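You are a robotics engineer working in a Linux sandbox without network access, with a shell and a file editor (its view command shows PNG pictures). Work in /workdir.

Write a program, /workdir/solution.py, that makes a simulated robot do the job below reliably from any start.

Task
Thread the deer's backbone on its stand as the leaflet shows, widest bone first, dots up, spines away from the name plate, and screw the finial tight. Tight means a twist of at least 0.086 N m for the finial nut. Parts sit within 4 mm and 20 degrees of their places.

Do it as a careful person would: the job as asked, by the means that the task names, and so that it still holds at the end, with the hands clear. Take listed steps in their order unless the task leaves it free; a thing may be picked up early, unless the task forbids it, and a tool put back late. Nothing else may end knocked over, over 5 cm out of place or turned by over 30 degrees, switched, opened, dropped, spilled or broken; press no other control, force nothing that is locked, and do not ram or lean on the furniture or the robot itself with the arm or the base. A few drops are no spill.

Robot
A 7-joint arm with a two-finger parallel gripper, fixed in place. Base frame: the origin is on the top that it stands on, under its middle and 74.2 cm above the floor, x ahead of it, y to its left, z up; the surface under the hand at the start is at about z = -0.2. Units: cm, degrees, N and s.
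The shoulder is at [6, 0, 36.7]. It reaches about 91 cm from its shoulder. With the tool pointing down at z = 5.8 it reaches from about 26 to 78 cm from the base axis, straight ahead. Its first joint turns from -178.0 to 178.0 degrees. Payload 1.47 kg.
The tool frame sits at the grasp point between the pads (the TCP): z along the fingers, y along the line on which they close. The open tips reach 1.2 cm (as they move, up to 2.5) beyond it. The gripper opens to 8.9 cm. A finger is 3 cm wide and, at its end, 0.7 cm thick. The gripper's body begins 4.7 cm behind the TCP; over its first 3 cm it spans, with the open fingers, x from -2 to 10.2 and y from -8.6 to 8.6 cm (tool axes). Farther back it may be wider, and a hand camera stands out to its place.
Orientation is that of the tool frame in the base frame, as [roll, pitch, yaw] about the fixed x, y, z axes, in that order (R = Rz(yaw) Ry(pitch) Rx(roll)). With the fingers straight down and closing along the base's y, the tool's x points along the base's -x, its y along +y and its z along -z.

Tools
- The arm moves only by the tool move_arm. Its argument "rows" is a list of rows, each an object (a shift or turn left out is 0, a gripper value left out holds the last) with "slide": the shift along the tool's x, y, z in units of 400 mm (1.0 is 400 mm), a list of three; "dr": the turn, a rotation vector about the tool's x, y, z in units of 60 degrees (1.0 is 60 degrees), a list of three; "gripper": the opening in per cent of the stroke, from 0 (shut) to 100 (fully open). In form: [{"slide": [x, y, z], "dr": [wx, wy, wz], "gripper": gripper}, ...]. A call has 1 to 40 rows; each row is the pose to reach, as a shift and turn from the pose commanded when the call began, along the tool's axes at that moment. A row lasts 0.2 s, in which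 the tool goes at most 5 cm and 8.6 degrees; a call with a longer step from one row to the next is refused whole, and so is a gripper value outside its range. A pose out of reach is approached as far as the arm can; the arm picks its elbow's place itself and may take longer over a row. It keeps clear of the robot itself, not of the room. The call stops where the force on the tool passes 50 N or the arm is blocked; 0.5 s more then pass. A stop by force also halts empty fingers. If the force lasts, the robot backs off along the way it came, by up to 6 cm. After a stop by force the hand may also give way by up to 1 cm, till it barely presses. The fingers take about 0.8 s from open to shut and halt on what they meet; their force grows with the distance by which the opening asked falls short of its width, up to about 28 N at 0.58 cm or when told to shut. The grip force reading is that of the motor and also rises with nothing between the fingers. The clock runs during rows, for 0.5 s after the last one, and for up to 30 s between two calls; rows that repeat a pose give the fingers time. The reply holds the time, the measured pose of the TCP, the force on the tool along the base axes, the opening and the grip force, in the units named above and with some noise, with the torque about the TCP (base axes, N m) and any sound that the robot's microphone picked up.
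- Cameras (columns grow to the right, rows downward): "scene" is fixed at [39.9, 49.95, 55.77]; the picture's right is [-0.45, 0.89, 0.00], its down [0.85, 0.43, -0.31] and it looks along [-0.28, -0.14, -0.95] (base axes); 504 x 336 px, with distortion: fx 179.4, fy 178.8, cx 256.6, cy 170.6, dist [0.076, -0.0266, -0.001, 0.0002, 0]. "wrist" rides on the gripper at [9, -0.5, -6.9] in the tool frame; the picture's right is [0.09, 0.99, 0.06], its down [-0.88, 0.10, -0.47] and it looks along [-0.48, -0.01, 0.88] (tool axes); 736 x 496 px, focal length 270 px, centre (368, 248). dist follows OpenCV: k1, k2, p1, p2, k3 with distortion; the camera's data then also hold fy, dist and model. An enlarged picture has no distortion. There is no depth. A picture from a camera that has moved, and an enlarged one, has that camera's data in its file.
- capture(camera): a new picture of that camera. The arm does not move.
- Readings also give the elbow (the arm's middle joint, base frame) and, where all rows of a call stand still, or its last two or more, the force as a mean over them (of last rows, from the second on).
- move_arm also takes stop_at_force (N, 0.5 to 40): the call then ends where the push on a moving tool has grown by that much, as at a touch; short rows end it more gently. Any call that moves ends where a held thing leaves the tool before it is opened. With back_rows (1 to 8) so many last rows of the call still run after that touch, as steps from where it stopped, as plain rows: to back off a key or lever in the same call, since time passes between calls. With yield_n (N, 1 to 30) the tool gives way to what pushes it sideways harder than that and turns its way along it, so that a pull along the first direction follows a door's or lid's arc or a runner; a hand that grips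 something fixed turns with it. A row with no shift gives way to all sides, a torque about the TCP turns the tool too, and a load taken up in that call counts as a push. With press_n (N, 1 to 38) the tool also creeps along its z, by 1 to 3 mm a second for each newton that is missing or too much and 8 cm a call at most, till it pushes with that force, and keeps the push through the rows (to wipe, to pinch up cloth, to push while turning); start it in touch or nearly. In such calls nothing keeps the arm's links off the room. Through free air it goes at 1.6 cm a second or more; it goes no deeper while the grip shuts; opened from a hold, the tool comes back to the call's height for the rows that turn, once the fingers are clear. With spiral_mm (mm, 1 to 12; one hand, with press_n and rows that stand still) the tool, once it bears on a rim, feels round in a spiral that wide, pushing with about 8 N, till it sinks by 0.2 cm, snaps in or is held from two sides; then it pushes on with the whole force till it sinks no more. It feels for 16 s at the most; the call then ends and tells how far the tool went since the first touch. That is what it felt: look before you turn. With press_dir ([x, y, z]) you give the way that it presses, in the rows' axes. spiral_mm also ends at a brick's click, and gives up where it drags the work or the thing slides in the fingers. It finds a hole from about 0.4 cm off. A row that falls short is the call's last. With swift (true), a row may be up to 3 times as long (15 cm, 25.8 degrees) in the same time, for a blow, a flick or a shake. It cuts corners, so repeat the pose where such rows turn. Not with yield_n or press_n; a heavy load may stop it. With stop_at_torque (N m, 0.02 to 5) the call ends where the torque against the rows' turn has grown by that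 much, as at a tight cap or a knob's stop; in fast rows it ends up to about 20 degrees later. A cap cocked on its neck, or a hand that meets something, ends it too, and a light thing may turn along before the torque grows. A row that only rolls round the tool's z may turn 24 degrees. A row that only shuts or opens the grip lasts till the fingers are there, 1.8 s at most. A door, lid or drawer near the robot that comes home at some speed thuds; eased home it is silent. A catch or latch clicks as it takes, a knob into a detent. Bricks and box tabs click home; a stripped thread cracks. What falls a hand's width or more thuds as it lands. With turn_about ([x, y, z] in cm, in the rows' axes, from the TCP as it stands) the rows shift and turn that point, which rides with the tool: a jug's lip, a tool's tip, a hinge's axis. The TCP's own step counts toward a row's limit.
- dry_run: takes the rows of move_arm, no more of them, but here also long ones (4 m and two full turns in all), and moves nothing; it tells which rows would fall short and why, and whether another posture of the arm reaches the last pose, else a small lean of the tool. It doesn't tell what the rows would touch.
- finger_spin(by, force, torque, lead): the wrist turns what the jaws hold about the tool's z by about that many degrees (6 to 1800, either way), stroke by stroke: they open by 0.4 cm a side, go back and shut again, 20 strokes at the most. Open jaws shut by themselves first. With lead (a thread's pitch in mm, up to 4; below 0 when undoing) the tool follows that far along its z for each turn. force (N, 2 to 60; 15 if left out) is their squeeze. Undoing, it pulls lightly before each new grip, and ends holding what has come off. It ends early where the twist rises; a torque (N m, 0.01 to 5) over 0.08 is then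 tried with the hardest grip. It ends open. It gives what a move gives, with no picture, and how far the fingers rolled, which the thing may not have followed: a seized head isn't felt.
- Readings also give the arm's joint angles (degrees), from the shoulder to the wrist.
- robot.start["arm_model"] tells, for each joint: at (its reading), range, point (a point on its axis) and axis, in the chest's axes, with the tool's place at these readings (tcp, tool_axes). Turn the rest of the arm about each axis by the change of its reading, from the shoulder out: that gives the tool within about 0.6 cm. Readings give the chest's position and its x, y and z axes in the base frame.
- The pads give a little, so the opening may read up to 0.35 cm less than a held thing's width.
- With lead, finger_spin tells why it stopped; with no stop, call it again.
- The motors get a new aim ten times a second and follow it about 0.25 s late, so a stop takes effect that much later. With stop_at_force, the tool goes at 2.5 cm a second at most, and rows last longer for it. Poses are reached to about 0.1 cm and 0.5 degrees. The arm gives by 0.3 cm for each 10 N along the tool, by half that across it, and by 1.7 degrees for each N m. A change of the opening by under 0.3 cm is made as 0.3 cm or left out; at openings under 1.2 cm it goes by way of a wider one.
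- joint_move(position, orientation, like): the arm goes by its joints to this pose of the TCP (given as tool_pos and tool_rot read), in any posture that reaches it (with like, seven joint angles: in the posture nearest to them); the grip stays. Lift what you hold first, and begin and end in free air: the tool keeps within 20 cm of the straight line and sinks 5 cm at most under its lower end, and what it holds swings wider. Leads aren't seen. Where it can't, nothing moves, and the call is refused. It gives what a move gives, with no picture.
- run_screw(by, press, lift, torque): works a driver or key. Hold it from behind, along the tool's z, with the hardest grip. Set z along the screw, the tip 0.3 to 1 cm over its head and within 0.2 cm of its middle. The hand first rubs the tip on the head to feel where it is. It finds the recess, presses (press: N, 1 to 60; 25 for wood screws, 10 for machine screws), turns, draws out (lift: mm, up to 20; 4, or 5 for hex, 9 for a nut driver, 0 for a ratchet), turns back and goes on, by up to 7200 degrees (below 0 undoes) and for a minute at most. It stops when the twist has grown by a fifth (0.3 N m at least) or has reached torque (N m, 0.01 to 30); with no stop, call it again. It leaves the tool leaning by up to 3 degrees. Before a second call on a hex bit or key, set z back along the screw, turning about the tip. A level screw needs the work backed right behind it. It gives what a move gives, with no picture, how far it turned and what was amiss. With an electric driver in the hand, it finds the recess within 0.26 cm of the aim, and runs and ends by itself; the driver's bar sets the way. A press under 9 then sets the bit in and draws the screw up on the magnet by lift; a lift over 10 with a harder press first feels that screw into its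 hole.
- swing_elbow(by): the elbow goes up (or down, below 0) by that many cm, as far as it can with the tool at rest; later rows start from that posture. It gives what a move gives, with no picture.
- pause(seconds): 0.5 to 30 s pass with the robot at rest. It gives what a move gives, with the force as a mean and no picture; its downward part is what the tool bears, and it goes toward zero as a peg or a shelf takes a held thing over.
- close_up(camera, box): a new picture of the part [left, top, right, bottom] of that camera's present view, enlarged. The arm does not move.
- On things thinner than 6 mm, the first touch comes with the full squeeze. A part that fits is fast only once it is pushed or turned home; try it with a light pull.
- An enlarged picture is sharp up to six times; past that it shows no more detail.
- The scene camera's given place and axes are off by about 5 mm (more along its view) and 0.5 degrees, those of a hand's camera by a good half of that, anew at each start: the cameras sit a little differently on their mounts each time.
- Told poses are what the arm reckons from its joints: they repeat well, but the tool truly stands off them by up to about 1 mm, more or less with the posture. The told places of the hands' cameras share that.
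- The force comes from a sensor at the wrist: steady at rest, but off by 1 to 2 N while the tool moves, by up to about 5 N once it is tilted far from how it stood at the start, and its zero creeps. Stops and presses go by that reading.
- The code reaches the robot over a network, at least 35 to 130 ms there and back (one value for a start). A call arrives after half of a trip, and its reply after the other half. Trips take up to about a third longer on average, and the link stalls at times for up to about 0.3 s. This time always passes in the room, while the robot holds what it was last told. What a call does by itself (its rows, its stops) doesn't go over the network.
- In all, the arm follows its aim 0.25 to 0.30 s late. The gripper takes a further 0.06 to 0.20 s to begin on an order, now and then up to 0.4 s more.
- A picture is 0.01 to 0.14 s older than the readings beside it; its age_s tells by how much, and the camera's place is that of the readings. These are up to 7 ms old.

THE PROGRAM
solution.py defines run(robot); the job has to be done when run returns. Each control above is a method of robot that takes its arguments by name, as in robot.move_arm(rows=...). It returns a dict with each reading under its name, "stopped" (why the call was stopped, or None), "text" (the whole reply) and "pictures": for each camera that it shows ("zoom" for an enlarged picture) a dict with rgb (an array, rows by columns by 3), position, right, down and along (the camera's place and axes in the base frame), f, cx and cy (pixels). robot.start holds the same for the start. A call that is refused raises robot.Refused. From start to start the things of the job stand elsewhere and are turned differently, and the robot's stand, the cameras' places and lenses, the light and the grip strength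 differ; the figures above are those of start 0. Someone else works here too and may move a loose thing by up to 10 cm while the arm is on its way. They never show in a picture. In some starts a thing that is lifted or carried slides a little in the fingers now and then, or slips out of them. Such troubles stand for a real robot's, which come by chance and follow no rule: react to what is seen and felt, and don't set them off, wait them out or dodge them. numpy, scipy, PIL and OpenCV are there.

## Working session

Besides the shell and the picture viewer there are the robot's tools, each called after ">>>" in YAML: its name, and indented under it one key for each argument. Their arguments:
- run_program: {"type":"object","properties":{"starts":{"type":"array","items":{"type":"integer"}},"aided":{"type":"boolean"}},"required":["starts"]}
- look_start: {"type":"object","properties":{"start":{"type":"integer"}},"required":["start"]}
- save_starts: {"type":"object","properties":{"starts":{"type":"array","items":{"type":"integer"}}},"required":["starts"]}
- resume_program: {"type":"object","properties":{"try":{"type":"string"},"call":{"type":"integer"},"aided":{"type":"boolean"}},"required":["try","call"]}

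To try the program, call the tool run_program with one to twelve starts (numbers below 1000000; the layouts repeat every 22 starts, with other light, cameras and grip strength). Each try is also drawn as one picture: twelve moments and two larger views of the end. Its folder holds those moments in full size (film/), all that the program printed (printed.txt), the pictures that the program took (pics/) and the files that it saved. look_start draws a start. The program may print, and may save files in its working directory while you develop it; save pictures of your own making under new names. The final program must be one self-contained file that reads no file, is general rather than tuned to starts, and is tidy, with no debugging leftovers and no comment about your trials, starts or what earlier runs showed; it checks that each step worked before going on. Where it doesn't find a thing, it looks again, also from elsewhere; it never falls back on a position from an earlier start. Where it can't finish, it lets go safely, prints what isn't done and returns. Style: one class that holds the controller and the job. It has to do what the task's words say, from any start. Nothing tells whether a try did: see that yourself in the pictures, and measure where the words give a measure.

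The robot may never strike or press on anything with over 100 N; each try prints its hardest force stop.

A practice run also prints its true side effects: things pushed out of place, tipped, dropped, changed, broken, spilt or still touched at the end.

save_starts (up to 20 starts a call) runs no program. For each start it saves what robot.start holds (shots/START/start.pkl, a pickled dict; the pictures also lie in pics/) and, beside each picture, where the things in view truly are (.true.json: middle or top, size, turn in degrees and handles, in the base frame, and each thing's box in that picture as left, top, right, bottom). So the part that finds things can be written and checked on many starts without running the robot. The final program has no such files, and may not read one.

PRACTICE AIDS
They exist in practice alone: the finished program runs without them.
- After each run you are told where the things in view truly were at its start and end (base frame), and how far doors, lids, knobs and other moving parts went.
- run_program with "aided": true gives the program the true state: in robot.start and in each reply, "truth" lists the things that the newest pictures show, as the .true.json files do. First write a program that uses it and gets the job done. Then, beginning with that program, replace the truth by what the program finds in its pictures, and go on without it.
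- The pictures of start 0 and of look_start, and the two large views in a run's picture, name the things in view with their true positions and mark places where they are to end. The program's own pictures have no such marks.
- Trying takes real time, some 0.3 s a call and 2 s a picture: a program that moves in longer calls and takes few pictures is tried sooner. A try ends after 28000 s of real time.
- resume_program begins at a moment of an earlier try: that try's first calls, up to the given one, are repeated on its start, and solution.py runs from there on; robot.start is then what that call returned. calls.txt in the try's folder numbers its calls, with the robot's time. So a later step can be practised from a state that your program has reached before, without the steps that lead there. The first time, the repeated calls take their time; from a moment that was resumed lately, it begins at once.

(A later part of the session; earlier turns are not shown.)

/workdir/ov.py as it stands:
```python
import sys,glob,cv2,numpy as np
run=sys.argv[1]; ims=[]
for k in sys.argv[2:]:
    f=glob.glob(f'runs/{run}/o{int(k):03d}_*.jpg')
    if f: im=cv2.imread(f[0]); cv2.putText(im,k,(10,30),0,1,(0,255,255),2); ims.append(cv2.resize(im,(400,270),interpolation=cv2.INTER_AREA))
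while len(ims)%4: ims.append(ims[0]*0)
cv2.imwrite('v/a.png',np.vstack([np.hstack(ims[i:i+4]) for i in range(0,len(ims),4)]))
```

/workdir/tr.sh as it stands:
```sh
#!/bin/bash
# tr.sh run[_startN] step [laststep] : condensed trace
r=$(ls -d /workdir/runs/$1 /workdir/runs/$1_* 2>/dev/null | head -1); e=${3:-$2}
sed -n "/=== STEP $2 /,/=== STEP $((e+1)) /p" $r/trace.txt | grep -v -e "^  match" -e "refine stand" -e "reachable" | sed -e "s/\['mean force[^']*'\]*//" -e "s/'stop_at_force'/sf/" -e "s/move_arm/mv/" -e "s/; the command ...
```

>>> run_program:
  starts: [144,145,146,147,148,149,150,151,152,153,154,155]

```text
start 144: the program ran to its end; ended at 432 s after 318 calls; force stops 0; side effects: none; picture: runs/038_start144/film.png
truly, at the start (base frame, cm): red-dotted vertebra middle [-0.6, -35.0, 0.6], turned 177.0 degrees; felt disc middle [34.7, -34.9, 1.5], turned -98.0 degrees; orange-dotted vertebra middle [17.5, -42.2, 0.6], turned 174.0 degrees; felt disc middle [34.0, -39.6, 1.5], turned -98.0 degrees; yellow-dotted vertebra middle [18.6, 8.5, 0.6], turned -77.0 degrees; felt disc middle [33.3, -44.4, 1.5], turned -98.0 degrees; green-dotted vertebra middle [28.1, 3.6, 0.6], turned -91.0 degrees; felt disc middle [32.6, -49.2, 1.5], turned -98.0 degrees; blue-dotted vertebra middle [-0.7, -64.4, 0.6], turned 142.0 degrees; felt disc middle [31.9, -53.9, 1.5], turned -98.0 degrees; purple-dotted vertebra middle [18.7, -9.3, 0.6], turned -119.0 degrees; finial nut middle [-2.5, -49.9, 0.7], turned 80.0 degrees; backbone leaflet middle [49.0, -17.7, 12.1], turned -82.0 degrees; backbone stand middle [18.9, -24.2, 8.0], turned -93.0 degrees; disc board middle [33.3, -44.4, 0.9], turned -98.0 degrees
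truly, at the end (base frame, cm): red-dotted vertebra middle [20.2, -24.3, 3.3], turned -94.0 degrees; felt disc middle [18.9, -24.1, 6.7], turned -114.0 degrees; orange-dotted vertebra middle [20.2, -24.3, 5.6], turned -93.0 degrees; yellow-dotted vertebra middle [44.0, 30.5, 0.6], turned -100.0 degrees; felt disc middle [33.3, -44.4, 1.5], turned -98.0 degrees; green-dotted vertebra middle [28.1, 3.6, 0.6], turned -91.0 degrees; felt disc middle [32.6, -49.2, 1.5], turned -98.0 degrees; blue-dotted vertebra middle [-0.7, -64.4, 0.6], turned 142.0 degrees; felt disc middle [31.9, -53.9, 1.5], turned -98.0 degrees; purple-dotted vertebra middle [18.7, -9.3, 0.6], turned -119.0 degrees; finial nut middle [-2.5, -49.9, 0.7], turned 80.0 degrees
Traceback (most recent call last):
  File "solution.py", line 1568, in f
    try: return inner(s,*a)
                ~~~~~^^^^^^
  File "solution.py", line 1549, in f
    t=time.time(); r=getattr(BackboneJob,name)(s,*a,**k); s.log('<',name,d(r),'(%.1fs)'%(time.time()-t)); return r
                     ~~~~~~~~~~~~~~~~~~~~~~~~~^^^^^^^^^^
  File "solution.py", line 1401, in add
    raise RuntimeError("it would not go on the rod")
RuntimeError: it would not go on the rod

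Stopped at bone 3: it would not go on the rod. Not put on: bone 3, a felt disc, bone 4, a felt disc, bone 5, a felt disc, bone 6, the finial.
real 473 s

start 145: the program ran to its end; ended at 816 s after 516 calls; force stops 0; side effects: none; picture: runs/038_start145/film.png
truly, at the start (base frame, cm): red-dotted vertebra middle [23.9, 19.8, 0.1], turned -166.0 degrees; felt disc middle [70.6, -14.7, 1.1], turned -67.0 degrees; orange-dotted vertebra middle [59.0, -43.6, 0.1], turned -160.0 degrees; felt disc middle [72.5, -19.2, 1.1], turned -67.0 degrees; yellow-dotted vertebra middle [19.6, 1.2, 0.1], turned -14.0 degrees; felt disc middle [74.4, -23.8, 1.1], turned -67.0 degrees; green-dotted vertebra middle [35.9, -17.4, 0.1], turned 50.0 degrees; felt disc middle [76.3, -28.3, 1.1], turned -67.0 degrees; blue-dotted vertebra middle [55.5, -23.5, 0.1], turned 63.0 degrees; felt disc middle [78.2, -32.8, 1.1], turned -67.0 degrees; purple-dotted vertebra middle [36.0, -1.8, 0.1], turned 113.0 degrees; finial nut middle [63.0, -14.1, 0.3], turned -99.0 degrees; backbone leaflet middle [60.1, 18.5, 12.7], turned -40.0 degrees; backbone stand middle [47.3, -10.2, 7.7], turned -34.0 degrees
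truly, at the end (base frame, cm): red-dotted vertebra middle [48.0, -9.0, 3.0], turned -33.0 degrees; orange-dotted vertebra middle [48.0, -9.1, 5.2], turned -34.0 degrees; yellow-dotted vertebra middle [48.0, -9.2, 7.5], turned -34.0 degrees; green-dotted vertebra middle [47.9, -9.2, 9.8], turned -34.0 degrees; blue-dotted vertebra middle [47.9, -9.3, 12.0], turned -35.0 degrees; felt disc middle [47.3, -10.3, 13.1], turned -142.0 degrees; purple-dotted vertebra middle [47.8, -9.4, 14.3], turned -34.0 degrees; finial nut middle [47.3, -10.2, 16.2], turned -151.0 degrees; backbone stand middle [47.3, -10.2, 7.7], turned -34.0 degrees; backbone leaflet middle [60.1, 18.5, 12.7], turned -40.0 degrees; disc board middle [74.4, -23.8, 0.5], turned -67.0 degrees
The backbone is threaded and the finial is tight.
real 1783 s

start 146: the program ran to its end; ended at 729 s after 455 calls; force stops 0; side effects: none; picture: runs/038_start146/film.png
truly, at the start (base frame, cm): red-dotted vertebra middle [73.4, 18.0, 0.5], turned 64.0 degrees; felt disc middle [36.9, -15.8, 1.4], turned -139.0 degrees; orange-dotted vertebra middle [16.9, -19.7, 0.5], turned -55.0 degrees; felt disc middle [33.3, -18.9, 1.4], turned -139.0 degrees; yellow-dotted vertebra middle [35.5, 14.5, 0.5], turned 89.0 degrees; felt disc middle [29.7, -22.1, 1.4], turned -139.0 degrees; green-dotted vertebra middle [60.6, 36.2, 0.5], turned 16.0 degrees; felt disc middle [26.0, -25.3, 1.4], turned -139.0 degrees; blue-dotted vertebra middle [49.1, 20.8, 0.5], turned -138.0 degrees; felt disc middle [22.4, -28.5, 1.4], turned -139.0 degrees; purple-dotted vertebra middle [61.1, 10.4, 0.5], turned 111.0 degrees; finial nut middle [37.3, -4.8, 0.6], turned 47.0 degrees; backbone stand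 middle [43.6, 3.1, 8.0], turned -143.0 degrees
truly, at the end (base frame, cm): red-dotted vertebra middle [44.3, 2.0, 3.3], turned -146.0 degrees; orange-dotted vertebra middle [44.4, 2.1, 5.5], turned -142.0 degrees; felt disc middle [43.5, 3.2, 6.6], turned -75.0 degrees; yellow-dotted vertebra middle [44.3, 2.1, 7.7], turned -142.0 degrees; green-dotted vertebra middle [44.3, 2.1, 10.0], turned -142.0 degrees; blue-dotted vertebra middle [44.3, 2.2, 12.2], turned -142.0 degrees; felt disc middle [43.5, 3.1, 8.9], turned -30.0 degrees; purple-dotted vertebra middle [44.2, 2.2, 14.4], turned -143.0 degrees; finial nut middle [43.6, 3.1, 16.3], turned -52.0 degrees; backbone leaflet middle [57.5, -19.3, 12.3], turned -147.0 degrees; backbone stand middle [43.6, 3.1, 8.0], turned -142.0 degrees; disc board middle [29.6, -22.1, 0.8], turned -139.0 degrees
The backbone is threaded and the finial is tight.
real 1534 s

start 147: the program ran to its end; ended at 792 s after 451 calls; force stops 0; side effects: none; picture: runs/038_start147/film.png
truly, at the start (base frame, cm): red-dotted vertebra middle [45.4, 1.5, 0.0], turned 58.0 degrees; felt disc middle [56.9, -16.5, 1.0], turned -35.0 degrees; orange-dotted vertebra middle [27.9, 1.4, 0.0], turned 98.0 degrees; felt disc middle [61.1, -19.4, 1.0], turned -35.0 degrees; yellow-dotted vertebra middle [38.7, -39.2, 0.0], turned 98.0 degrees; felt disc middle [65.3, -22.4, 1.0], turned -35.0 degrees; green-dotted vertebra middle [34.7, 14.1, 0.0], turned 141.0 degrees; felt disc middle [69.5, -25.3, 1.0], turned -35.0 degrees; blue-dotted vertebra middle [60.5, -30.3, 0.0], turned -88.0 degrees; felt disc middle [73.8, -28.3, 1.0], turned -35.0 degrees; purple-dotted vertebra middle [32.8, -25.5, 0.0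], turned -6.0 degrees; finial nut middle [39.1, -7.5, 0.2], turned -170.0 degrees; backbone stand middle [43.8, -16.4, 8.0], turned -46.0 degrees; disc board middle [65.3, -22.4, 0.4], turned -35.0 degrees; backbone leaflet middle [74.4, -4.8, 12.4], turned -53.0 degrees
truly, at the end (base frame, cm): red-dotted vertebra middle [44.8, -15.4, 3.0], turned -46.0 degrees; orange-dotted vertebra middle [44.8, -15.5, 5.3], turned -46.0 degrees; yellow-dotted vertebra middle [44.7, -15.6, 7.7], turned -46.0 degrees; green-dotted vertebra middle [44.7, -15.6, 10.1], turned -46.0 degrees; blue-dotted vertebra middle [44.6, -15.6, 12.4], turned -46.0 degrees; purple-dotted vertebra middle [44.6, -15.7, 14.8], turned -46.0 degrees; finial nut middle [43.8, -16.4, 16.8], turned 76.0 degrees; backbone stand middle [43.8, -16.4, 8.0], turned -46.0 degrees; backbone leaflet middle [74.4, -4.8, 12.4], turned -53.0 degrees; disc board middle [65.3, -22.4, 0.4], turned -35.0 degrees
The backbone is threaded and the finial is tight.
real 2124 s

start 148: the program ran to its end; ended at 841 s after 482 calls; force stops 0; side effects: none; picture: runs/038_start148/film.png
truly, at the start (base frame, cm): red-dotted vertebra middle [73.0, -21.0, 0.7], turned -112.0 degrees; felt disc middle [38.7, -37.9, 1.7], turned -168.0 degrees; orange-dotted vertebra middle [27.3, -28.5, 0.7], turned 89.0 degrees; felt disc middle [33.7, -39.0, 1.7], turned -168.0 degrees; yellow-dotted vertebra middle [79.6, -8.6, 0.7], turned -156.0 degrees; felt disc middle [28.8, -40.0, 1.7], turned -168.0 degrees; green-dotted vertebra middle [40.0, -12.0, 0.7], turned -105.0 degrees; felt disc middle [23.8, -41.1, 1.7], turned -168.0 degrees; blue-dotted vertebra middle [81.7, -29.2, 0.7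], turned -63.0 degrees; felt disc middle [18.9, -42.1, 1.7], turned -168.0 degrees; purple-dotted vertebra middle [63.1, -14.6, 0.7], turned 24.0 degrees; finial nut middle [50.2, -36.3, 0.9], turned 73.0 degrees; disc board middle [28.8, -40.0, 1.1], turned -168.0 degrees
truly, at the end (base frame, cm): red-dotted vertebra middle [55.4, -27.6, 3.7], turned -168.0 degrees; felt disc middle [55.1, -26.2, 9.5], turned -151.0 degrees; orange-dotted vertebra middle [55.4, -27.6, 6.0], turned -169.0 degrees; yellow-dotted vertebra middle [55.4, -27.5, 8.3], turned -168.0 degrees; green-dotted vertebra middle [55.4, -27.4, 10.6], turned -168.0 degrees; blue-dotted vertebra middle [55.4, -27.4, 13.0], turned -169.0 degrees; purple-dotted vertebra middle [55.4, -27.3, 15.3], turned -167.0 degrees; finial nut middle [55.1, -26.3, 17.3], turned -35.0 degrees; backbone stand middle [55.1, -26.3, 8.6], turned -169.0 degrees; backbone leaflet middle [63.0, -54.4, 13.3], turned -179.0 degrees; disc board middle [28.8, -40.0, 1.1], turned -168.0 degrees
The backbone is threaded and the finial is tight.
real 2129 s

start 149: the program ran to its end; ended at 802 s after 569 calls; force stops 0; side effects: none; picture: runs/038_start149/film.png
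truly, at the start (base frame, cm): red-dotted vertebra middle [43.7, 49.0, 0.7], turned 0.0 degrees; felt disc middle [46.5, 12.0, 1.6], turned -104.0 degrees; orange-dotted vertebra middle [24.1, -8.3, 0.7], turned 43.0 degrees; felt disc middle [45.3, 7.3, 1.6], turned -104.0 degrees; yellow-dotted vertebra middle [20.0, 27.5, 0.7], turned -100.0 degrees; felt disc middle [44.1, 2.5, 1.6], turned -104.0 degrees; green-dotted vertebra middle [25.9, 46.4, 0.7], turned -88.0 degrees; felt disc middle [42.9, -2.2, 1.6], turned -104.0 degrees; blue-dotted vertebra middle [35.3, 59.8, 0.7], turned -150.0 degrees; felt disc middle [41.6, -6.9, 1.6], turned -104.0 degrees; purple-dotted vertebra middle [43.9, 61.0, 0.7], turned 103.0 degrees; finial nut middle [46.1, 18.5, 0.8], turned 170.0 degrees; disc board middle [44.1, 2.5, 1.0], turned -104.0 degrees; backbone leaflet middle [63.2, 30.6, 12.6], turned -94.0 degrees; backbone stand middle [34.0, 28.9, 8.3], turned -89.0 degrees
truly, at the end (base frame, cm): red-dotted vertebra middle [35.4, 28.8, 3.5], turned -91.0 degrees; orange-dotted vertebra middle [35.3, 28.8, 5.8], turned -89.0 degrees; yellow-dotted vertebra middle [35.3, 28.9, 8.0], turned -90.0 degrees; green-dotted vertebra middle [35.2, 28.8, 10.3], turned -90.0 degrees; felt disc middle [34.0, 28.8, 11.4], turned -21.0 degrees; blue-dotted vertebra middle [35.2, 28.9, 12.5], turned -89.0 degrees; felt disc middle [34.0, 28.8, 13.7], turned -23.0 degrees; purple-dotted vertebra middle [35.1, 28.9, 14.8], turned -90.0 degrees; finial nut middle [34.0, 28.9, 16.7], turned 43.0 degrees; backbone stand middle [34.0, 28.9, 8.3], turned -89.0 degrees; backbone leaflet middle [63.2, 30.6, 12.6], turned -94.0 degrees; disc board middle [44.1, 2.5, 1.0], turned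 -104.0 degrees
The backbone is threaded and the finial is tight.
real 1774 s

start 150: the program ran to its end; ended at 778 s after 445 calls; force stops 0; side effects: none; picture: runs/038_start150/film.png
truly, at the start (base frame, cm): red-dotted vertebra middle [37.5, -35.0, 0.5], turned -163.0 degrees; felt disc middle [61.3, -13.4, 1.4], turned -69.0 degrees; orange-dotted vertebra middle [39.4, 13.0, 0.5], turned 175.0 degrees; felt disc middle [63.0, -18.0, 1.4], turned -69.0 degrees; yellow-dotted vertebra middle [35.3, -17.5, 0.5], turned 35.0 degrees; felt disc middle [64.8, -22.6, 1.4], turned -69.0 degrees; green-dotted vertebra middle [52.5, -0.4, 0.5], turned -49.0 degrees; felt disc middle [66.6, -27.2, 1.4], turned -69.0 degrees; blue-dotted vertebra middle [22.7, 7.1, 0.5], turned 162.0 degrees; felt disc middle [68.4, -31.8, 1.4], turned -69.0 degrees; purple-dotted vertebra middle [25.1, -13.9, 0.5], turned -83.0 degrees; finial nut middle [58.9, -47.7, 0.6], turned -29.0 degrees; backbone stand middle [44.7, -10.3, 8.1], turned -37.0 degrees; backbone leaflet middle [63.0, 12.9, 12.2], turned -47.0 degrees
truly, at the end (base frame, cm): red-dotted vertebra middle [45.6, -9.2, 3.3], turned -38.0 degrees; orange-dotted vertebra middle [45.6, -9.3, 5.6], turned -37.0 degrees; yellow-dotted vertebra middle [45.5, -9.3, 7.9], turned -37.0 degrees; felt disc middle [44.8, -10.4, 9.0], turned -80.0 degrees; green-dotted vertebra middle [45.4, -9.3, 10.2], turned -37.0 degrees; blue-dotted vertebra middle [45.4, -9.4, 12.4], turned -37.0 degrees; felt disc middle [44.8, -10.4, 13.6], turned -107.0 degrees; purple-dotted vertebra middle [45.3, -9.5, 14.7], turned -37.0 degrees; finial nut middle [44.7, -10.3, 16.7], turned 17.0 degrees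; backbone stand middle [44.7, -10.3, 8.1], turned -37.0 degrees; backbone leaflet middle [63.0, 12.9, 12.2], turned -47.0 degrees; disc board middle [64.8, -22.6, 0.8], turned -69.0 degrees
The backbone is threaded and the finial is tight.
real 1768 s

start 151: the program ran to its end; ended at 833 s after 502 calls; force stops 0; side effects: none; picture: runs/038_start151/film.png
truly, at the start (base frame, cm): red-dotted vertebra middle [36.4, -14.9, 0.1], turned -173.0 degrees; orange-dotted vertebra middle [19.8, 11.9, 0.1], turned 133.0 degrees; felt disc middle [69.5, -15.3, 1.1], turned -48.0 degrees; yellow-dotted vertebra middle [55.6, -19.2, 0.1], turned -14.0 degrees; felt disc middle [72.7, -19.0, 1.1], turned -48.0 degrees; green-dotted vertebra middle [25.3, 26.1, 0.1], turned 3.0 degrees; felt disc middle [76.0, -22.6, 1.1], turned -48.0 degrees; blue-dotted vertebra middle [39.0, 8.3, 0.1], turned -161.0 degrees; felt disc middle [79.3, -26.3, 1.1], turned -48.0 degrees; purple-dotted vertebra middle [32.0, -7.7, 0.1], turned 12.0 degrees; finial nut middle [56.0, -0.5, 0.2], turned 5.0 degrees
truly, at the end (base frame, cm): red-dotted vertebra middle [45.9, -2.1, 2.9], turned -38.0 degrees; orange-dotted vertebra middle [46.0, -2.2, 5.2], turned -41.0 degrees; yellow-dotted vertebra middle [46.0, -2.3, 7.5], turned -41.0 degrees; green-dotted vertebra middle [45.9, -2.4, 9.8], turned -42.0 degrees; felt disc middle [45.0, -3.3, 10.9], turned -153.0 degrees; blue-dotted vertebra middle [45.9, -2.4, 12.0], turned -42.0 degrees; purple-dotted vertebra middle [45.8, -2.5, 14.3], turned -42.0 degrees; finial nut middle [45.1, -3.2, 16.2], turned 125.0 degrees; backbone stand middle [45.1, -3.2, 7.7], turned -41.0 degrees; backbone leaflet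 middle [59.3, 19.3, 11.9], turned -39.0 degrees; disc board middle [72.7, -19.0, 0.4], turned -48.0 degrees
The backbone is threaded and the finial is tight.
real 1535 s

start 152: the program ran to its end; ended at 771 s after 440 calls; force stops 0; side effects: none; picture: runs/038_start152/film.png
truly, at the start (base frame, cm): red-dotted vertebra middle [70.6, 34.9, 0.5], turned 45.0 degrees; felt disc middle [35.4, -7.0, 1.5], turned -141.0 degrees; orange-dotted vertebra middle [31.8, 0.3, 0.5], turned -86.0 degrees; felt disc middle [31.4, -10.3, 1.5], turned -141.0 degrees; yellow-dotted vertebra middle [55.9, 29.3, 0.5], turned -138.0 degrees; felt disc middle [27.4, -13.6, 1.5], turned -141.0 degrees; green-dotted vertebra middle [26.6, 12.6, 0.5], turned 23.0 degrees; felt disc middle [23.4, -16.8, 1.5], turned -141.0 degrees; blue-dotted vertebra middle [39.4, 33.9, 0.5], turned -138.0 degrees; felt disc middle [19.4, -20.1, 1.5], turned -141.0 degrees; purple-dotted vertebra middle [44.8, -0.3, 0.5], turned -75.0 degrees; finial nut middle [26.1, -22.6, 0.7], turned 165.0 degrees; backbone leaflet middle [66.8, -3.8, 13.6], turned -146.0 degrees; disc board middle [27.4, -13.6, 0.9], turned -141.0 degrees; backbone stand middle [40.5, 11.3, 8.5], turned -83.0 degrees
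truly, at the end (base frame, cm): red-dotted vertebra middle [42.0, 11.5, 3.5], turned -84.0 degrees; orange-dotted vertebra middle [41.9, 11.5, 5.9], turned -83.0 degrees; yellow-dotted vertebra middle [41.8, 11.4, 8.3], turned -83.0 degrees; green-dotted vertebra middle [41.8, 11.4, 10.7], turned -83.0 degrees; blue-dotted vertebra middle [41.7, 11.4, 13.0], turned -84.0 degrees; felt disc middle [40.5, 11.2, 14.2], turned -16.0 degrees; purple-dotted vertebra middle [41.6, 11.4, 15.4], turned -84.0 degrees; finial nut middle [40.5, 11.3, 17.5], turned -63.0 degrees; backbone stand middle [40.5, 11.3, 8.5], turned -84.0 degrees; backbone leaflet middle [66.8, -3.8, 13.6], turned -146.0 degrees; disc board middle [27.4, -13.6, 0.9], turned -141.0 degrees
The backbone is threaded and the finial is tight.
real 1970 s

start 153: the program ran to its end; ended at 838 s after 517 calls; force stops 0; side effects: none; picture: runs/038_start153/film.png
truly, at the start (base frame, cm): red-dotted vertebra middle [61.3, -31.9, 0.5], turned 53.0 degrees; felt disc middle [62.7, -11.8, 1.5], turned -47.0 degrees; orange-dotted vertebra middle [27.6, 12.4, 0.5], turned -174.0 degrees; felt disc middle [66.2, -15.5, 1.5], turned -47.0 degrees; yellow-dotted vertebra middle [21.4, 21.2, 0.5], turned -119.0 degrees; felt disc middle [69.6, -19.2, 1.5], turned -47.0 degrees; green-dotted vertebra middle [33.2, 7.9, 0.5], turned 77.0 degrees; felt disc middle [73.1, -22.9, 1.5], turned -47.0 degrees; blue-dotted vertebra middle [30.3, -15.8, 0.5], turned 39.0 degrees; felt disc middle [76.6, -26.6, 1.5], turned -47.0 degrees; purple-dotted vertebra middle [24.4, -10.9, 0.5], turned -89.0 degrees; finial nut middle [52.1, -17.2, 0.7], turned 102.0 degrees; backbone leaflet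 middle [63.1, 10.7, 13.3], turned -44.0 degrees; backbone stand middle [41.0, -6.3, 8.4], turned -76.0 degrees; disc board middle [69.6, -19.2, 0.9], turned -47.0 degrees
truly, at the end (base frame, cm): red-dotted vertebra middle [42.4, -6.0, 3.4], turned -79.0 degrees; orange-dotted vertebra middle [42.3, -6.0, 5.8], turned -77.0 degrees; yellow-dotted vertebra middle [42.2, -6.0, 8.1], turned -76.0 degrees; green-dotted vertebra middle [42.1, -6.0, 10.4], turned -76.0 degrees; blue-dotted vertebra middle [42.1, -6.0, 12.8], turned -76.0 degrees; purple-dotted vertebra middle [42.0, -6.0, 15.1], turned -76.0 degrees; finial nut middle [41.0, -6.3, 17.1], turned -14.0 degrees; backbone stand middle [41.0, -6.3, 8.4], turned -76.0 degrees; backbone leaflet middle [63.1, 10.7, 13.3], turned -44.0 degrees; disc board middle [69.6, -19.2, 0.9], turned -47.0 degrees
The backbone is threaded and the finial is tight.
real 1681 s

start 154: the program ran to its end; ended at 2135 s after 2084 calls; force stops 0; side effects: none; picture: runs/038_start154/film.png
truly, at the start (base frame, cm): red-dotted vertebra middle [44.9, 51.7, 0.7], turned 103.0 degrees; felt disc middle [41.6, 18.4, 1.7], turned -94.0 degrees; orange-dotted vertebra middle [17.4, 18.4, 0.7], turned -139.0 degrees; felt disc middle [41.3, 13.3, 1.7], turned -94.0 degrees; yellow-dotted vertebra middle [28.0, 25.6, 0.7], turned -70.0 degrees; felt disc middle [40.9, 8.3, 1.7], turned -94.0 degrees; green-dotted vertebra middle [28.7, 67.4, 0.7], turned 40.0 degrees; felt disc middle [40.6, 3.2, 1.7], turned -94.0 degrees; blue-dotted vertebra middle [45.5, 69.1, 0.7], turned -92.0 degrees; felt disc middle [40.3, -1.8, 1.7], turned -94.0 degrees; purple-dotted vertebra middle [23.1, 40.0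, 0.7], turned 37.0 degrees; finial nut middle [34.3, 50.9, 0.8], turned -45.0 degrees; backbone stand middle [34.9, 35.7, 8.5], turned -103.0 degrees
truly, at the end (base frame, cm): red-dotted vertebra middle [36.3, 35.4, 3.6], turned -104.0 degrees; felt disc middle [34.3, 34.7, 5.9], turned -10.0 degrees; orange-dotted vertebra middle [17.4, 18.4, 0.7], turned -139.0 degrees; felt disc middle [35.0, 35.7, 7.3], turned -113.0 degrees; yellow-dotted vertebra middle [28.0, 25.6, 0.7], turned -70.0 degrees; felt disc middle [34.9, 35.8, 8.8], turned 78.0 degrees; green-dotted vertebra middle [28.7, 67.4, 0.7], turned 40.0 degrees; felt disc middle [35.0, 35.7, 7.8], turned -69.0 degrees; blue-dotted vertebra middle [45.5, 69.1, 0.7], turned -92.0 degrees; felt disc middle [35.0, 35.8, 8.3], turned 5.0 degrees; purple-dotted vertebra middle [23.1, 40.0, 0.7], turned 37.0 degrees; finial nut middle [34.3, 50.9, 0.8], turned -45.0 degrees; disc board middle [40.9, 8.3, 1.0], turned -94.0 degrees; backbone leaflet middle [62.2, 31.4, 13.3], turned -102.0 degrees
ution.py", line 1387, in add
    self.fetch(kind, rank, attempt)
    ~~~~~~~~~~^^^^^^^^^^^^^^^^^^^^^
  File "solution.py", line 1549, in f
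    t=time.time(); r=getattr(BackboneJob,name)(s,*a,**k); s.log('<',name,d(r),'(%.1fs)'%(time.time()-t)); return r
                     ~~~~~~~~~~~~~~~~~~~~~~~~~^^^^^^^^^^
  File "solution.py", line 1266, in fetch
    part = self.find(kind, rank)
  File "solution.py", line 910, in find
    raise RuntimeError("it was not found")
RuntimeError: it was not found

Stopped at a felt disc: it was not found. Not put on: a felt disc, bone 2, a felt disc, bone 3, a felt disc, bone 4, a felt disc, bone 5, a felt disc, bone 6, the finial.
real 2723 s

start 155: the program ran to its end; ended at 867 s after 504 calls; force stops 0; side effects: none; picture: runs/038_start155/film.png
truly, at the start (base frame, cm): red-dotted vertebra middle [51.3, -34.2, 0.1], turned 99.0 degrees; felt disc middle [56.2, -17.1, 1.1], turned -34.0 degrees; orange-dotted vertebra middle [56.0, -9.0, 0.1], turned 153.0 degrees; felt disc middle [60.4, -19.9, 1.1], turned -34.0 degrees; yellow-dotted vertebra middle [21.2, 20.0, 0.1], turned -60.0 degrees; felt disc middle [64.5, -22.8, 1.1], turned -34.0 degrees; green-dotted vertebra middle [36.2, -3.8, 0.1], turned 31.0 degrees; felt disc middle [68.7, -25.6, 1.1], turned -34.0 degrees; blue-dotted vertebra middle [18.0, -7.8, 0.1], turned 85.0 degrees; felt disc middle [72.8, -28.4, 1.1], turned -34.0 degrees; purple-dotted vertebra middle [38.5, -23.7, 0.1], turned 118.0 degrees; finial nut middle [70.1, -41.9, 0.3], turned 134.0 degrees; backbone stand middle [45.4, -13.0, 7.9], turned -45.0 degrees; disc board middle [64.5, -22.8, 0.4], turned -34.0 degrees
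truly, at the end (base frame, cm): red-dotted vertebra middle [46.3, -12.0, 3.0], turned -46.0 degrees; orange-dotted vertebra middle [46.3, -12.0, 5.3], turned -45.0 degrees; yellow-dotted vertebra middle [46.2, -12.1, 7.6], turned -46.0 degrees; felt disc middle [45.2, -13.1, 8.8], turned -96.0 degrees; green-dotted vertebra middle [46.1, -12.1, 9.9], turned -46.0 degrees; blue-dotted vertebra middle [46.1, -12.2, 12.3], turned -46.0 degrees; purple-dotted vertebra middle [46.1, -12.2, 14.6], turned -45.0 degrees; finial nut middle [45.3, -13.0, 16.5], turned 22.0 degrees; backbone stand middle [45.3, -13.0, 7.9], turned -46.0 degrees; backbone leaflet middle [64.2, 10.6, 12.2], turned -53.0 degrees; disc board middle [64.5, -22.8, 0.4], turned -34.0 degrees
The backbone is threaded and the finial is tight.
real 2456 s
```

```bash
cd /workdir; W=150 ./tr.sh 038_start144 6 | head -90
```

```text
=== STEP 6 after call 220
> add bone 2
> fetch bone 2 0
> pick bone2 [17.31  8.25 -0.35] yaw -77.3 [13]
   #221 t263.6 mv 2  [23.58, -28.88, 23.91] F [-0.1, 0.5, 0.4] Tz 0.0 w 2.16 0.0  
   #222 t270.3 joint_move   [34.55, 16.57, 37.03] F [0.2, 0.1, 0.4] Tz 0.01 w 2.16 0.1 q [  11   -7   14  116    7   96 -169]  
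   #223 t272.2 joint_move   [22.05, 9.33, 7.82] F [0.4, 0.0, 0.3] Tz 0.0 w 2.16 0.0 q [ -11    7   35  163    2   37 -170]  
> review bone2 [17.31  8.25 -0.35] yaw -77.3
   #224 t273.3 pause  {'seconds': 0.5} [22.1, 9.35, 7.83] F [0.3, 0.2, 0.1] Tz 0.01 w 2.16 0.0  
  refine bone pic[111] q0.89 [17.34  8.17 -0.31] yaw -76.9 d [ 0.02 -0.08  0.04]
< inspect bone2 [17.34  8.17 -0.35] yaw -76.9 (0.9s)
< review bone2 [17.34  8.17 -0.35] yaw -76.9 (1.5s)
> lift bone2 [17.34  8.17 -0.35] yaw -76.9 
   #226 t274.6 mv 2  [22.2, 9.29, 5.33] F [0.3, 0.4, 0.1] Tz 0.03 w 2.16 0.1  
   #227 t276.7 mv 8 {sf: 5} [22.22, 9.29, 2.84] F [0.1, 0.2, 0.2] Tz 0.01 w 2.16 0.1  
   #228 t278.1 mv 2  [22.22, 9.29, 2.84] F [0.2, 0.3, 0.4] Tz 0.01 w 0.35 23.5  
   #229 t280.1 mv 7  [22.17, 9.32, 4.25] F [0.1, 0.2, 0.0] Tz 0.01 w 0.35 23.2  
   #230 t281.8 mv 5  [22.19, 9.29, 7.91] F [0.2, -0.1, 0.0] Tz -0.01 w 0.35 23.6  
< lift True (6.3s)
< pick True (14.4s)
> set_down 0
   #231 t283.8 joint_move   [43.74, 27.15, 7.88] F [-0.2, 0.0, 0.2] Tz -0.01 w 0.35 23.6 q [  29   28    0  128   55   32 -130]  
   #232 t288.8 mv 22 {sf: 3} [43.74, 27.1, 2.88] F [0.2, 0.1, 0.0] Tz 0.02 w 0.35 24.0  
   #233 t290.2 mv 2  [43.71, 27.08, 2.85] F [0.0, 0.1, 0.3] Tz 0.01 w 2.2 0.1  
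   #234 t291.4 mv 3  [43.67, 27.07, 7.89] F [0.4, 0.0, 0.4] Tz 0.03 w 2.2 0.0  
< set_down True (8.8s)
> pick bone2 [42.   31.75 -0.35] yaw -160.0 [1]
   #235 t292.4 mv 2  [43.65, 27.08, 7.87] F [0.1, 0.0, 0.2] Tz 0.01 w 2.2 0.0  
   #236 t294.4 joint_move   [43.45, 27.68, 7.43] F [0.1, 0.2, 0.3] Tz 0.0 w 2.2 0.0 q [ 35  27   1 129  -1  24 -72]  
> review bone2 [42.   31.75 -0.35] yaw -160.0
   #237 t295.4 pause  {'seconds': 0.5} [43.46, 27.66, 7.43] F [0.0, 0.2, 0.2] Tz 0.0 w 2.2 0.2  
  refine bone pic[112] q0.88 [41.97 31.74 -0.36] yaw -160.5 d [-0.03 -0.01 -0.02]
< inspect bone2 [41.97 31.75 -0.35] yaw -160.5 (0.9s)
< review bone2 [41.97 31.75 -0.35] yaw -160.5 (1.5s)
> lift bone2 [41.97 31.75 -0.35] yaw -160.5 
   #239 t296.7 mv 2  [43.43, 27.68, 4.91] F [-0.1, 0.5, 0.4] Tz 0.01 w 2.2 0.0  
   #240 t298.9 mv 8 {sf: 5} [43.39, 27.67, 2.46] F [0.0, 0.4, 0.5] Tz 0.01 w 2.2 0.0  
   #241 t300.3 mv 2  [43.39, 27.67, 2.46] F [0.1, 0.4, 0.8] Tz 0.01 w 0.35 23.5  
   #242 t302.3 mv 7  [43.43, 27.67, 3.85] F [0.0, 0.7, -0.1] Tz 0.0 w 0.35 23.3  
   #243 t303.9 mv 5  [43.38, 27.65, 7.45] F [0.1, 0.5, 0.1] Tz 0.01 w 0.35 23.7  
< lift True (6.2s)
< pick True (9.5s)
< fetch None (33.3s)
> line_up
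> check_stand
< check_stand False (1.4s)
< line_up False (1.4s)
   #244 t308.0 mv 11  [43.33, 27.73, 21.9] F [0.0, 0.2, 0.0] Tz 0.01 w 0.35 23.8  
> fetch bone 2 1
  refine bone pic[113] q0.95 [41.91 31.81 19.09] yaw -160.7 tilt 0.4 d [ 0.01  0.02 -0.04]
held True ([4.322, 0.026, 2.856], 'axis', array([ 0.04, -0.03]))
< fetch None (0.9s)
> line_up
> check_stand
< check_stand False (1.1s)
< line_up False (1.1s)
   #246 t310.1 mv 2  [43.36, 27.72, 21.92] F [-0.1, 0.4, 0.3] Tz 0.01 w 0.35 23.6  
> fetch bone 2 2
> set_down 0
   #247 t312.3 joint_move   [44.34, 26.76, 7.56] F [-0.1, 0.3, -0.2] Tz 0.01 w 0.35 23.3 q [ 33  27   2 128  -1  24 -74]  
   #248 t318.1 mv 22 {sf: 3} [44.18, 26.66, 2.51] F [-0.2, 0.4, 0.3] Tz 0.0 w 0.35 23.8  
   #249 t319.5 mv 2  [44.21, 26.68, 2.47] F [-0.1, 0.4, 0.3] Tz 0.01 w 2.2 0.1  
   #250 t320.7 mv 3  [44.22, 26.68, 7.48] F [0.1, 0.6, 0.1] Tz 0.01 w 2.2 0.1  
< set_down True (8.8s)
> pick bone2 [42.75 30.75 -0.35] yaw -160.0 [1]
   #251 t321.7 mv 2  [44.23, 26.69, 7.47] F [-0.2, 0.6, 0.1] Tz 0.0 w 2.2 0.1  
   #252 t322.5 joint_move   [44.23, 26.69, 7.47] F [0.0, 0.8, 0.0] Tz 0.0 w 2.2 0.1 q [ 32  27   2 129  -2  24 -73]  
> review bone2 [42.75 30.75 -0.35] yaw -160.0
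   #253 t323.5 pause  {'seconds': 0.5} [44.23, 26.69, 7.47] F [-0.1, 0.6, 0.3] Tz 0.0 w 2.2 0.1  
  refine bone pic[114] q0.83 [42.74 30.77 -0.36] yaw -160.1 d [-0.01  0.02 -0.01]
< inspect bone2 [42.74 30.77 -0.35] yaw -160.1 (1.0s)
< review bone2 [42.74 30.77 -0.35] yaw -160.1 (1.6s)
> lift bone2 [42.74 30.77 -0.35] yaw -160.1 
   #255 t325.0 mv 3  [44.25, 26.71, 4.94] F [-0.1, 0.7, 0.3] Tz 0.01 w 2.2 0.1  
   #256 t327.2 mv 8 {sf: 5} [44.19, 26.71, 2.45] F [-0.2, 0.6, 0.5] Tz 0.01 w 2.2 0.1  
   #257 t328.6 mv 2  [44.18, 26.71, 2.45] F [-0.4, 0.5, 0.4] Tz 0.01 w 0.35 23.3  
   #258 t330.6 mv 7  [44.21, 26.7, 3.81] F [-0.1, 0.5, 0.1] Tz 0.0 w 0.35 23.2  
   #259 t332.2 mv 5  [44.13, 26.74, 7.45] F [-0.2, 0.4, 0.1] Tz 0.0 w 0.35 23.4  
< lift True (6.4s)
< pick True (9.1s)
< fetch None (17.9s)
> line_up
> check_stand
< check_stand False (1.3s)
< line_up False (1.3s)
   #260 t336.2 mv 11  [44.23, 26.75, 21.95] F [-0.1, 0.4, 0.0] Tz 0.01 w 0.35 23.6  
> fetch bone 2 3
  refine bone pic[115] q0.92 [42.77 30.8  19.16] yaw -160.2 tilt 0.4 d [-0.01 -0.01 -0.03]
held True ([4.295, 0.023, 2.835], 'axis', array([0.09, 0.06]))
< fetch None (0.7s)
```

```bash
cd /workdir && W=150 ./tr.sh 038_start154 3 | head -90
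```

```text
=== STEP 3 after call 78
> add disc 0
> fetch disc 0 0
> pick disc0 [42.68 17.   -0.09] yaw 0.0 [32]
   #79 t91.8 mv 2  [38.88, 30.29, 24.93] F [0.4, -0.1, 0.2] Tz 0.01 w 3.81 0.0  
   #80 t94.2 joint_move   [42.7, 16.99, 7.45] F [0.5, 0.2, 0.2] Tz 0.0 w 3.81 0.1 q [ 25  20   0 142   1  18 -44]  
> review disc0 [42.68 17.   -0.09] yaw 0.0
   #81 t95.3 pause  {'seconds': 0.5} [42.7, 16.99, 7.45] F [0.4, 0.3, 0.1] Tz 0.0 w 3.81 0.1  
  refine disc pic[45] q0.93 [41.74 18.39  1.55] yaw 0.0 d [ 0.15 -0.05 -0.  ]
< inspect disc0 [41.74 18.39  1.55] yaw 84.0 (0.8s)
< review disc0 [41.74 18.39  1.55] yaw 84.0 (1.7s)
> lift disc0 [41.74 18.39  1.55] yaw 84.0 
   #83 t96.6 mv 2  [41.72, 18.38, 6.56] F [0.6, 0.0, -0.2] Tz 0.01 w 3.81 0.0  
   #84 t98.8 mv 8 {sf: 5} [41.75, 18.41, 4.06] F [0.4, 0.2, -0.1] Tz 0.0 w 3.81 0.0  
   #85 t100.0 mv 2  [41.74, 18.4, 4.06] F [0.4, 0.2, 0.1] Tz 0.01 w 2.64 1.0  
   #86 t102.0 mv 7  [41.73, 18.39, 5.52] F [0.4, 0.4, 0.0] Tz 0.01 w 2.64 1.1  
   #87 t103.5 mv 4  [41.73, 18.41, 9.11] F [0.2, 0.0, -0.1] Tz -0.01 w 2.64 1.3  
  refine disc pic[47] q0.58 [41.69 18.04  6.14] yaw 38.4 tilt 8.9 d [-0.06 -0.4  -0.43]
  refine disc pic[47] q0.68 [41.62 17.89  6.14] yaw 38.9 tilt 12.4 d [-0.13 -0.41 -0.43]
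held True ([-0.55, 0.164, 2.937], 'axis', array([ -3.95, -11.61]))
< lift True (9.0s)
< pick True (13.4s)
< fetch None (13.8s)
> line_up
> check_stand
   #90 t105.8 joint_move   [42.95, 33.19, 19.13] F [-1.2, 4.0, 2.7] Tz -0.02 w 2.64 0.7 q [ 41  15   1 122   0  42 -90] STOP the held thing left the t
   #91 t107.3 joint_move   [38.81, 30.24, 24.9] F [0.5, -0.1, -0.1] Tz 0.0 w 2.64 0.9 q [  38    1    5  129    0   49 -123]  
< inspect stand0 [35.13 35.78 -0.09] yaw 76.1 (0.8s)
< check_stand True (5.3s)
   #93 t109.1 mv 5  [41.08, 39.0, 24.87] F [0.4, 0.0, 0.2] Tz 0.0 w 2.64 1.0  
  refine tip pic[49] q0.92 [35.06 35.8   0.05] yaw -103.9 d [-0.    0.01  0.  ]
   #95 t111.0 mv 5  [38.86, 30.18, 24.84] F [0.3, 0.2, 0.1] Tz 0.01 w 2.64 1.2  
  refine tip pic[50] q0.85 [35.11 35.8   0.05] yaw -103.9 d [-0.01 -0.01  0.  ]
< locate_rod True (5.6s)
  refine disc pic[51] q0.65 [39.33 30.2  22.13] yaw 143.7 tilt 9.7 d [-0.11 -0.02  0.19]
  refine disc pic[51] q0.65 [39.25 30.21 22.22] yaw 143.8 tilt 10.1 d [-0.3   0.02  0.27]
held True ([-0.448, 0.119, 2.747], 'axis', array([-5.46, -8.  ]))
   #98 t113.0 mv 5  [34.4, 36.26, 22.96] F [-0.2, -0.1, -0.1] Tz 0.0 w 2.64 1.4  
   #99 t114.0 mv 2  [34.48, 36.19, 20.52] F [-0.3, 0.2, -0.2] Tz 0.0 w 2.64 1.1  
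  refine disc pic[52] q0.70 [35.06 35.79 17.9 ] yaw 143.8 d [-0.02  0.    0.02]
  refine disc pic[52] q0.70 [35.07 35.79 17.88] yaw 143.8 d [-0.01  0.    0.01]
held True ([-0.429, 0.113, 2.729], 'axis', array([-5.65, -8.06]))
   #101 t115.2 mv 2  [34.46, 36.22, 20.37] F [-0.1, 0.2, -0.4] Tz 0.0 w 2.64 1.2  
< line_up True (17.7s)
> lead_disc
   #102 t117.7 mv 9 {sf: 4} [34.46, 36.21, 18.92] F [-0.3, 0.0, 0.2] Tz 0.02 w 2.61 0.1  
   #103 t121.9 mv 18 {sf: 6} [34.51, 36.23, 18.42] F [-0.4, 0.3, -0.4] Tz 0.02 w 2.61 0.1  
   #104 t123.3 mv 4 {sf: 4} [34.45, 36.22, 18.02] F [-0.3, 0.3, -0.2] Tz 0.0 w 2.61 0.1  
< lead_disc True (7.5s)
   #105 t124.8 mv 2  [34.45, 36.22, 18.02] F [-0.3, 0.2, -0.1] Tz 0.0 w 3.81 0.1  
   #106 t126.4 mv 5  [34.4, 36.2, 22.93] F [-0.1, 0.1, -0.2] Tz 0.01 w 3.81 0.1  
   #107 t127.5 joint_move   [41.0, 39.02, 24.93] F [-0.1, 0.7, -0.1] Tz 0.01 w 3.81 0.1 q [  46   15    2  111   -1   54 -118]  
  refine disc pic[53] q0.44 [34.95 35.99  4.78] yaw -103.9 d [-0.03  0.07  0.  ]
   #109 t129.0 joint_move   [38.86, 30.2, 24.89] F [0.6, -0.1, 0.3] Tz 0.0 w 3.81 0.1 q [  42    1    1  129    0   50 -124]  
  refine disc pic[54] q0.41 [34.6  35.77  4.78] yaw -103.9 d [-0.04  0.01  0.  ]
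   #111 t130.1 joint_move   [40.07, 28.94, 24.86] F [0.5, 0.3, 0.5] Tz 0.02 w 3.81 0.1 q [  40    2    0  129    0   50 -126]  
  refine disc pic[55] q0.48 [34.62 35.46  4.78] yaw -103.9 d [-0.06  0.    0.  ]
   #113 t131.5 joint_move   [42.69, 39.61, 24.9] F [0.3, 0.0, -0.2] Tz 0.0 w 3.81 0.0 q [  44   18    3  107   -1   55 -118]  
  refine disc pic[56] q0.45 [35.09 35.98  4.78] yaw -103.9 d [ 0.09 -0.01  0.  ]
< is_seated False (6.6s)
> shake_down disc0 [35.08 35.8   4.78] yaw -103.9 [34.46 36.22 18.02] yaw 166.9 tilt 170.1
   #115 t133.0 joint_move   [34.38, 36.26, 22.89] F [-0.2, -0.1, -0.1] Tz 0.0 w 3.81 0.1 q [  50    9    5  122  -11   55 -104]  
   #116 t136.4 mv 14 {sf: 3} [34.49, 36.21, 18.02] F [0.0, 0.2, -0.3] Tz 0.0 w 3.81 0.1  
   #117 t137.8 mv 2  [34.49, 36.21, 18.03] F [-0.1, -0.1, -0.4] Tz 0.0 w 3.0 0.1  
   #118 t142.1 mv 18 {sf: 6} [34.48, 36.27, 18.8] F [-0.6, 0.0, 0.2] Tz 0.0 w 3.0 0.1  
   #119 t143.3 mv 2  [34.48, 36.27, 18.79] F [-0.6, -0.1, 0.0] Tz -0.01 w 4.29 0.0  
   #120 t144.7 mv 4  [34.47, 36.21, 23.01] F [-0.1, -0.3, -0.5] Tz 0.0 w 4.29 0.0  
< shake_down None (8.4s)
   #121 t145.8 joint_move   [41.08, 39.05, 24.9] F [0.7, -0.4, 0.1] Tz 0.0 w 4.29 0.0 q [  46   15    2  111   -1   54 -118]  
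  refine disc pic[57] q0.51 [35.07 35.94  4.78] yaw -103.9 d [0.09 0.02 0.  ]
   #123 t147.2 joint_move   [38.91, 30.22, 24.92] F [0.7, 0.0, 0.2] Tz -0.01 w 4.29 0.1 q [  42    1    1  129    0   49 -124]  
  refine disc pic[58] q0.40 [34.6  35.75  4.78] yaw -103.9 d [-0.04 -0.02  0.  ]
   #125 t148.2 joint_move   [40.04, 28.87, 24.89] F [0.7, 0.0, -0.1] Tz 0.01 w 4.29 0.1 q [  40    1    0  129    0   49 -126]  
  refine disc pic[59] q0.38 [34.6  35.45  4.78] yaw -103.9 d [ 0.05 -0.04  0.  ]
   #127 t149.8 joint_move   [42.73, 39.61, 24.88] F [0.5, 0.2, 0.0] Tz 0.02 w 4.29 0.1 q [  44   18    3  108   -1   55 -118]  
  refine disc pic[60] q0.49 [35.07 35.99  4.78] yaw -103.9 d [-0.    0.03  0.  ]
< is_seated False (7.2s)
> fetch disc 0 1
> pick disc0 [41.14 13.48  1.59] yaw 86.0 [34]
   #129 t151.8 mv 2  [42.73, 39.6, 24.89] F [0.5, 0.3, 0.0] Tz 0.01 w 3.81 0.0  
   #130 t153.6 joint_move   [41.09, 13.43, 8.83] F [0.0, 0.5, 0.1] Tz 0.01 w 3.81 0.0 q [  24   14   -3  148    2   18 -134]  
> review disc0 [41.14 13.48  1.59] yaw 86.0
   #131 t154.7 pause  {'seconds': 0.5} [41.12, 13.5, 8.82] F [0.2, 0.3, -0.2] Tz 0.01 w 3.81 0.0  
  refine disc pic[61] q0.90 [41.3  13.35  1.57] yaw 0.0 d [0.02 0.05 0.02]
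< inspect disc0 [41.32 13.35  1.55] yaw 86.0 (1.0s)
< review disc0 [41.32 13.35  1.55] yaw 86.0 (2.0s)
> lift disc0 [41.32 13.35  1.55] yaw 86.0 
   #133 t156.2 mv 3  [41.36, 13.39, 6.19] F [0.5, 0.0, 0.3] Tz 0.0 w 3.81 0.1  
   #134 t158.4 mv 8 {sf: 5} [41.38, 13.33, 3.7] F [0.7, -0.2, 0.2] Tz 0.0 w 3.81 0.0  
   #135 t159.9 mv 2  [41.37, 13.33, 3.7] F [0.7, -0.1, 0.1] Tz 0.0 w 2.67 2.5  
```

```bash
cd /workdir && python ov.py 038_start154 45 46 47 51 52 53 54 56 && grep -n "#90 " runs/038_start154/trace.txt; ls runs/038_start154 | head -20
```

```text
264:   #90 t105.8 joint_move   [42.95, 33.19, 19.13] F [-1.2, 4.0, 2.7] Tz -0.02 w 2.64 0.7 q [ 41  15   1 122   0  42 -90] STOP the held thing left the tool; the commanded pose is now the measured one ['stopped: the held thing left the tool; the commanded pose is now the measured one']
calls.txt
film
film.png
map.png
o003_bone.jpg
o004_bone.jpg
o005_bone.jpg
o006_bone.jpg
o007_bone.jpg
o008_bone.jpg
o010_stand.jpg
o011_disc.jpg
o015_nut.jpg
o017_disc.jpg
o019_disc.jpg
o021_disc.jpg
o023_disc.jpg
o025_disc.jpg
o026_disc.jpg
o027_disc.jpg
```

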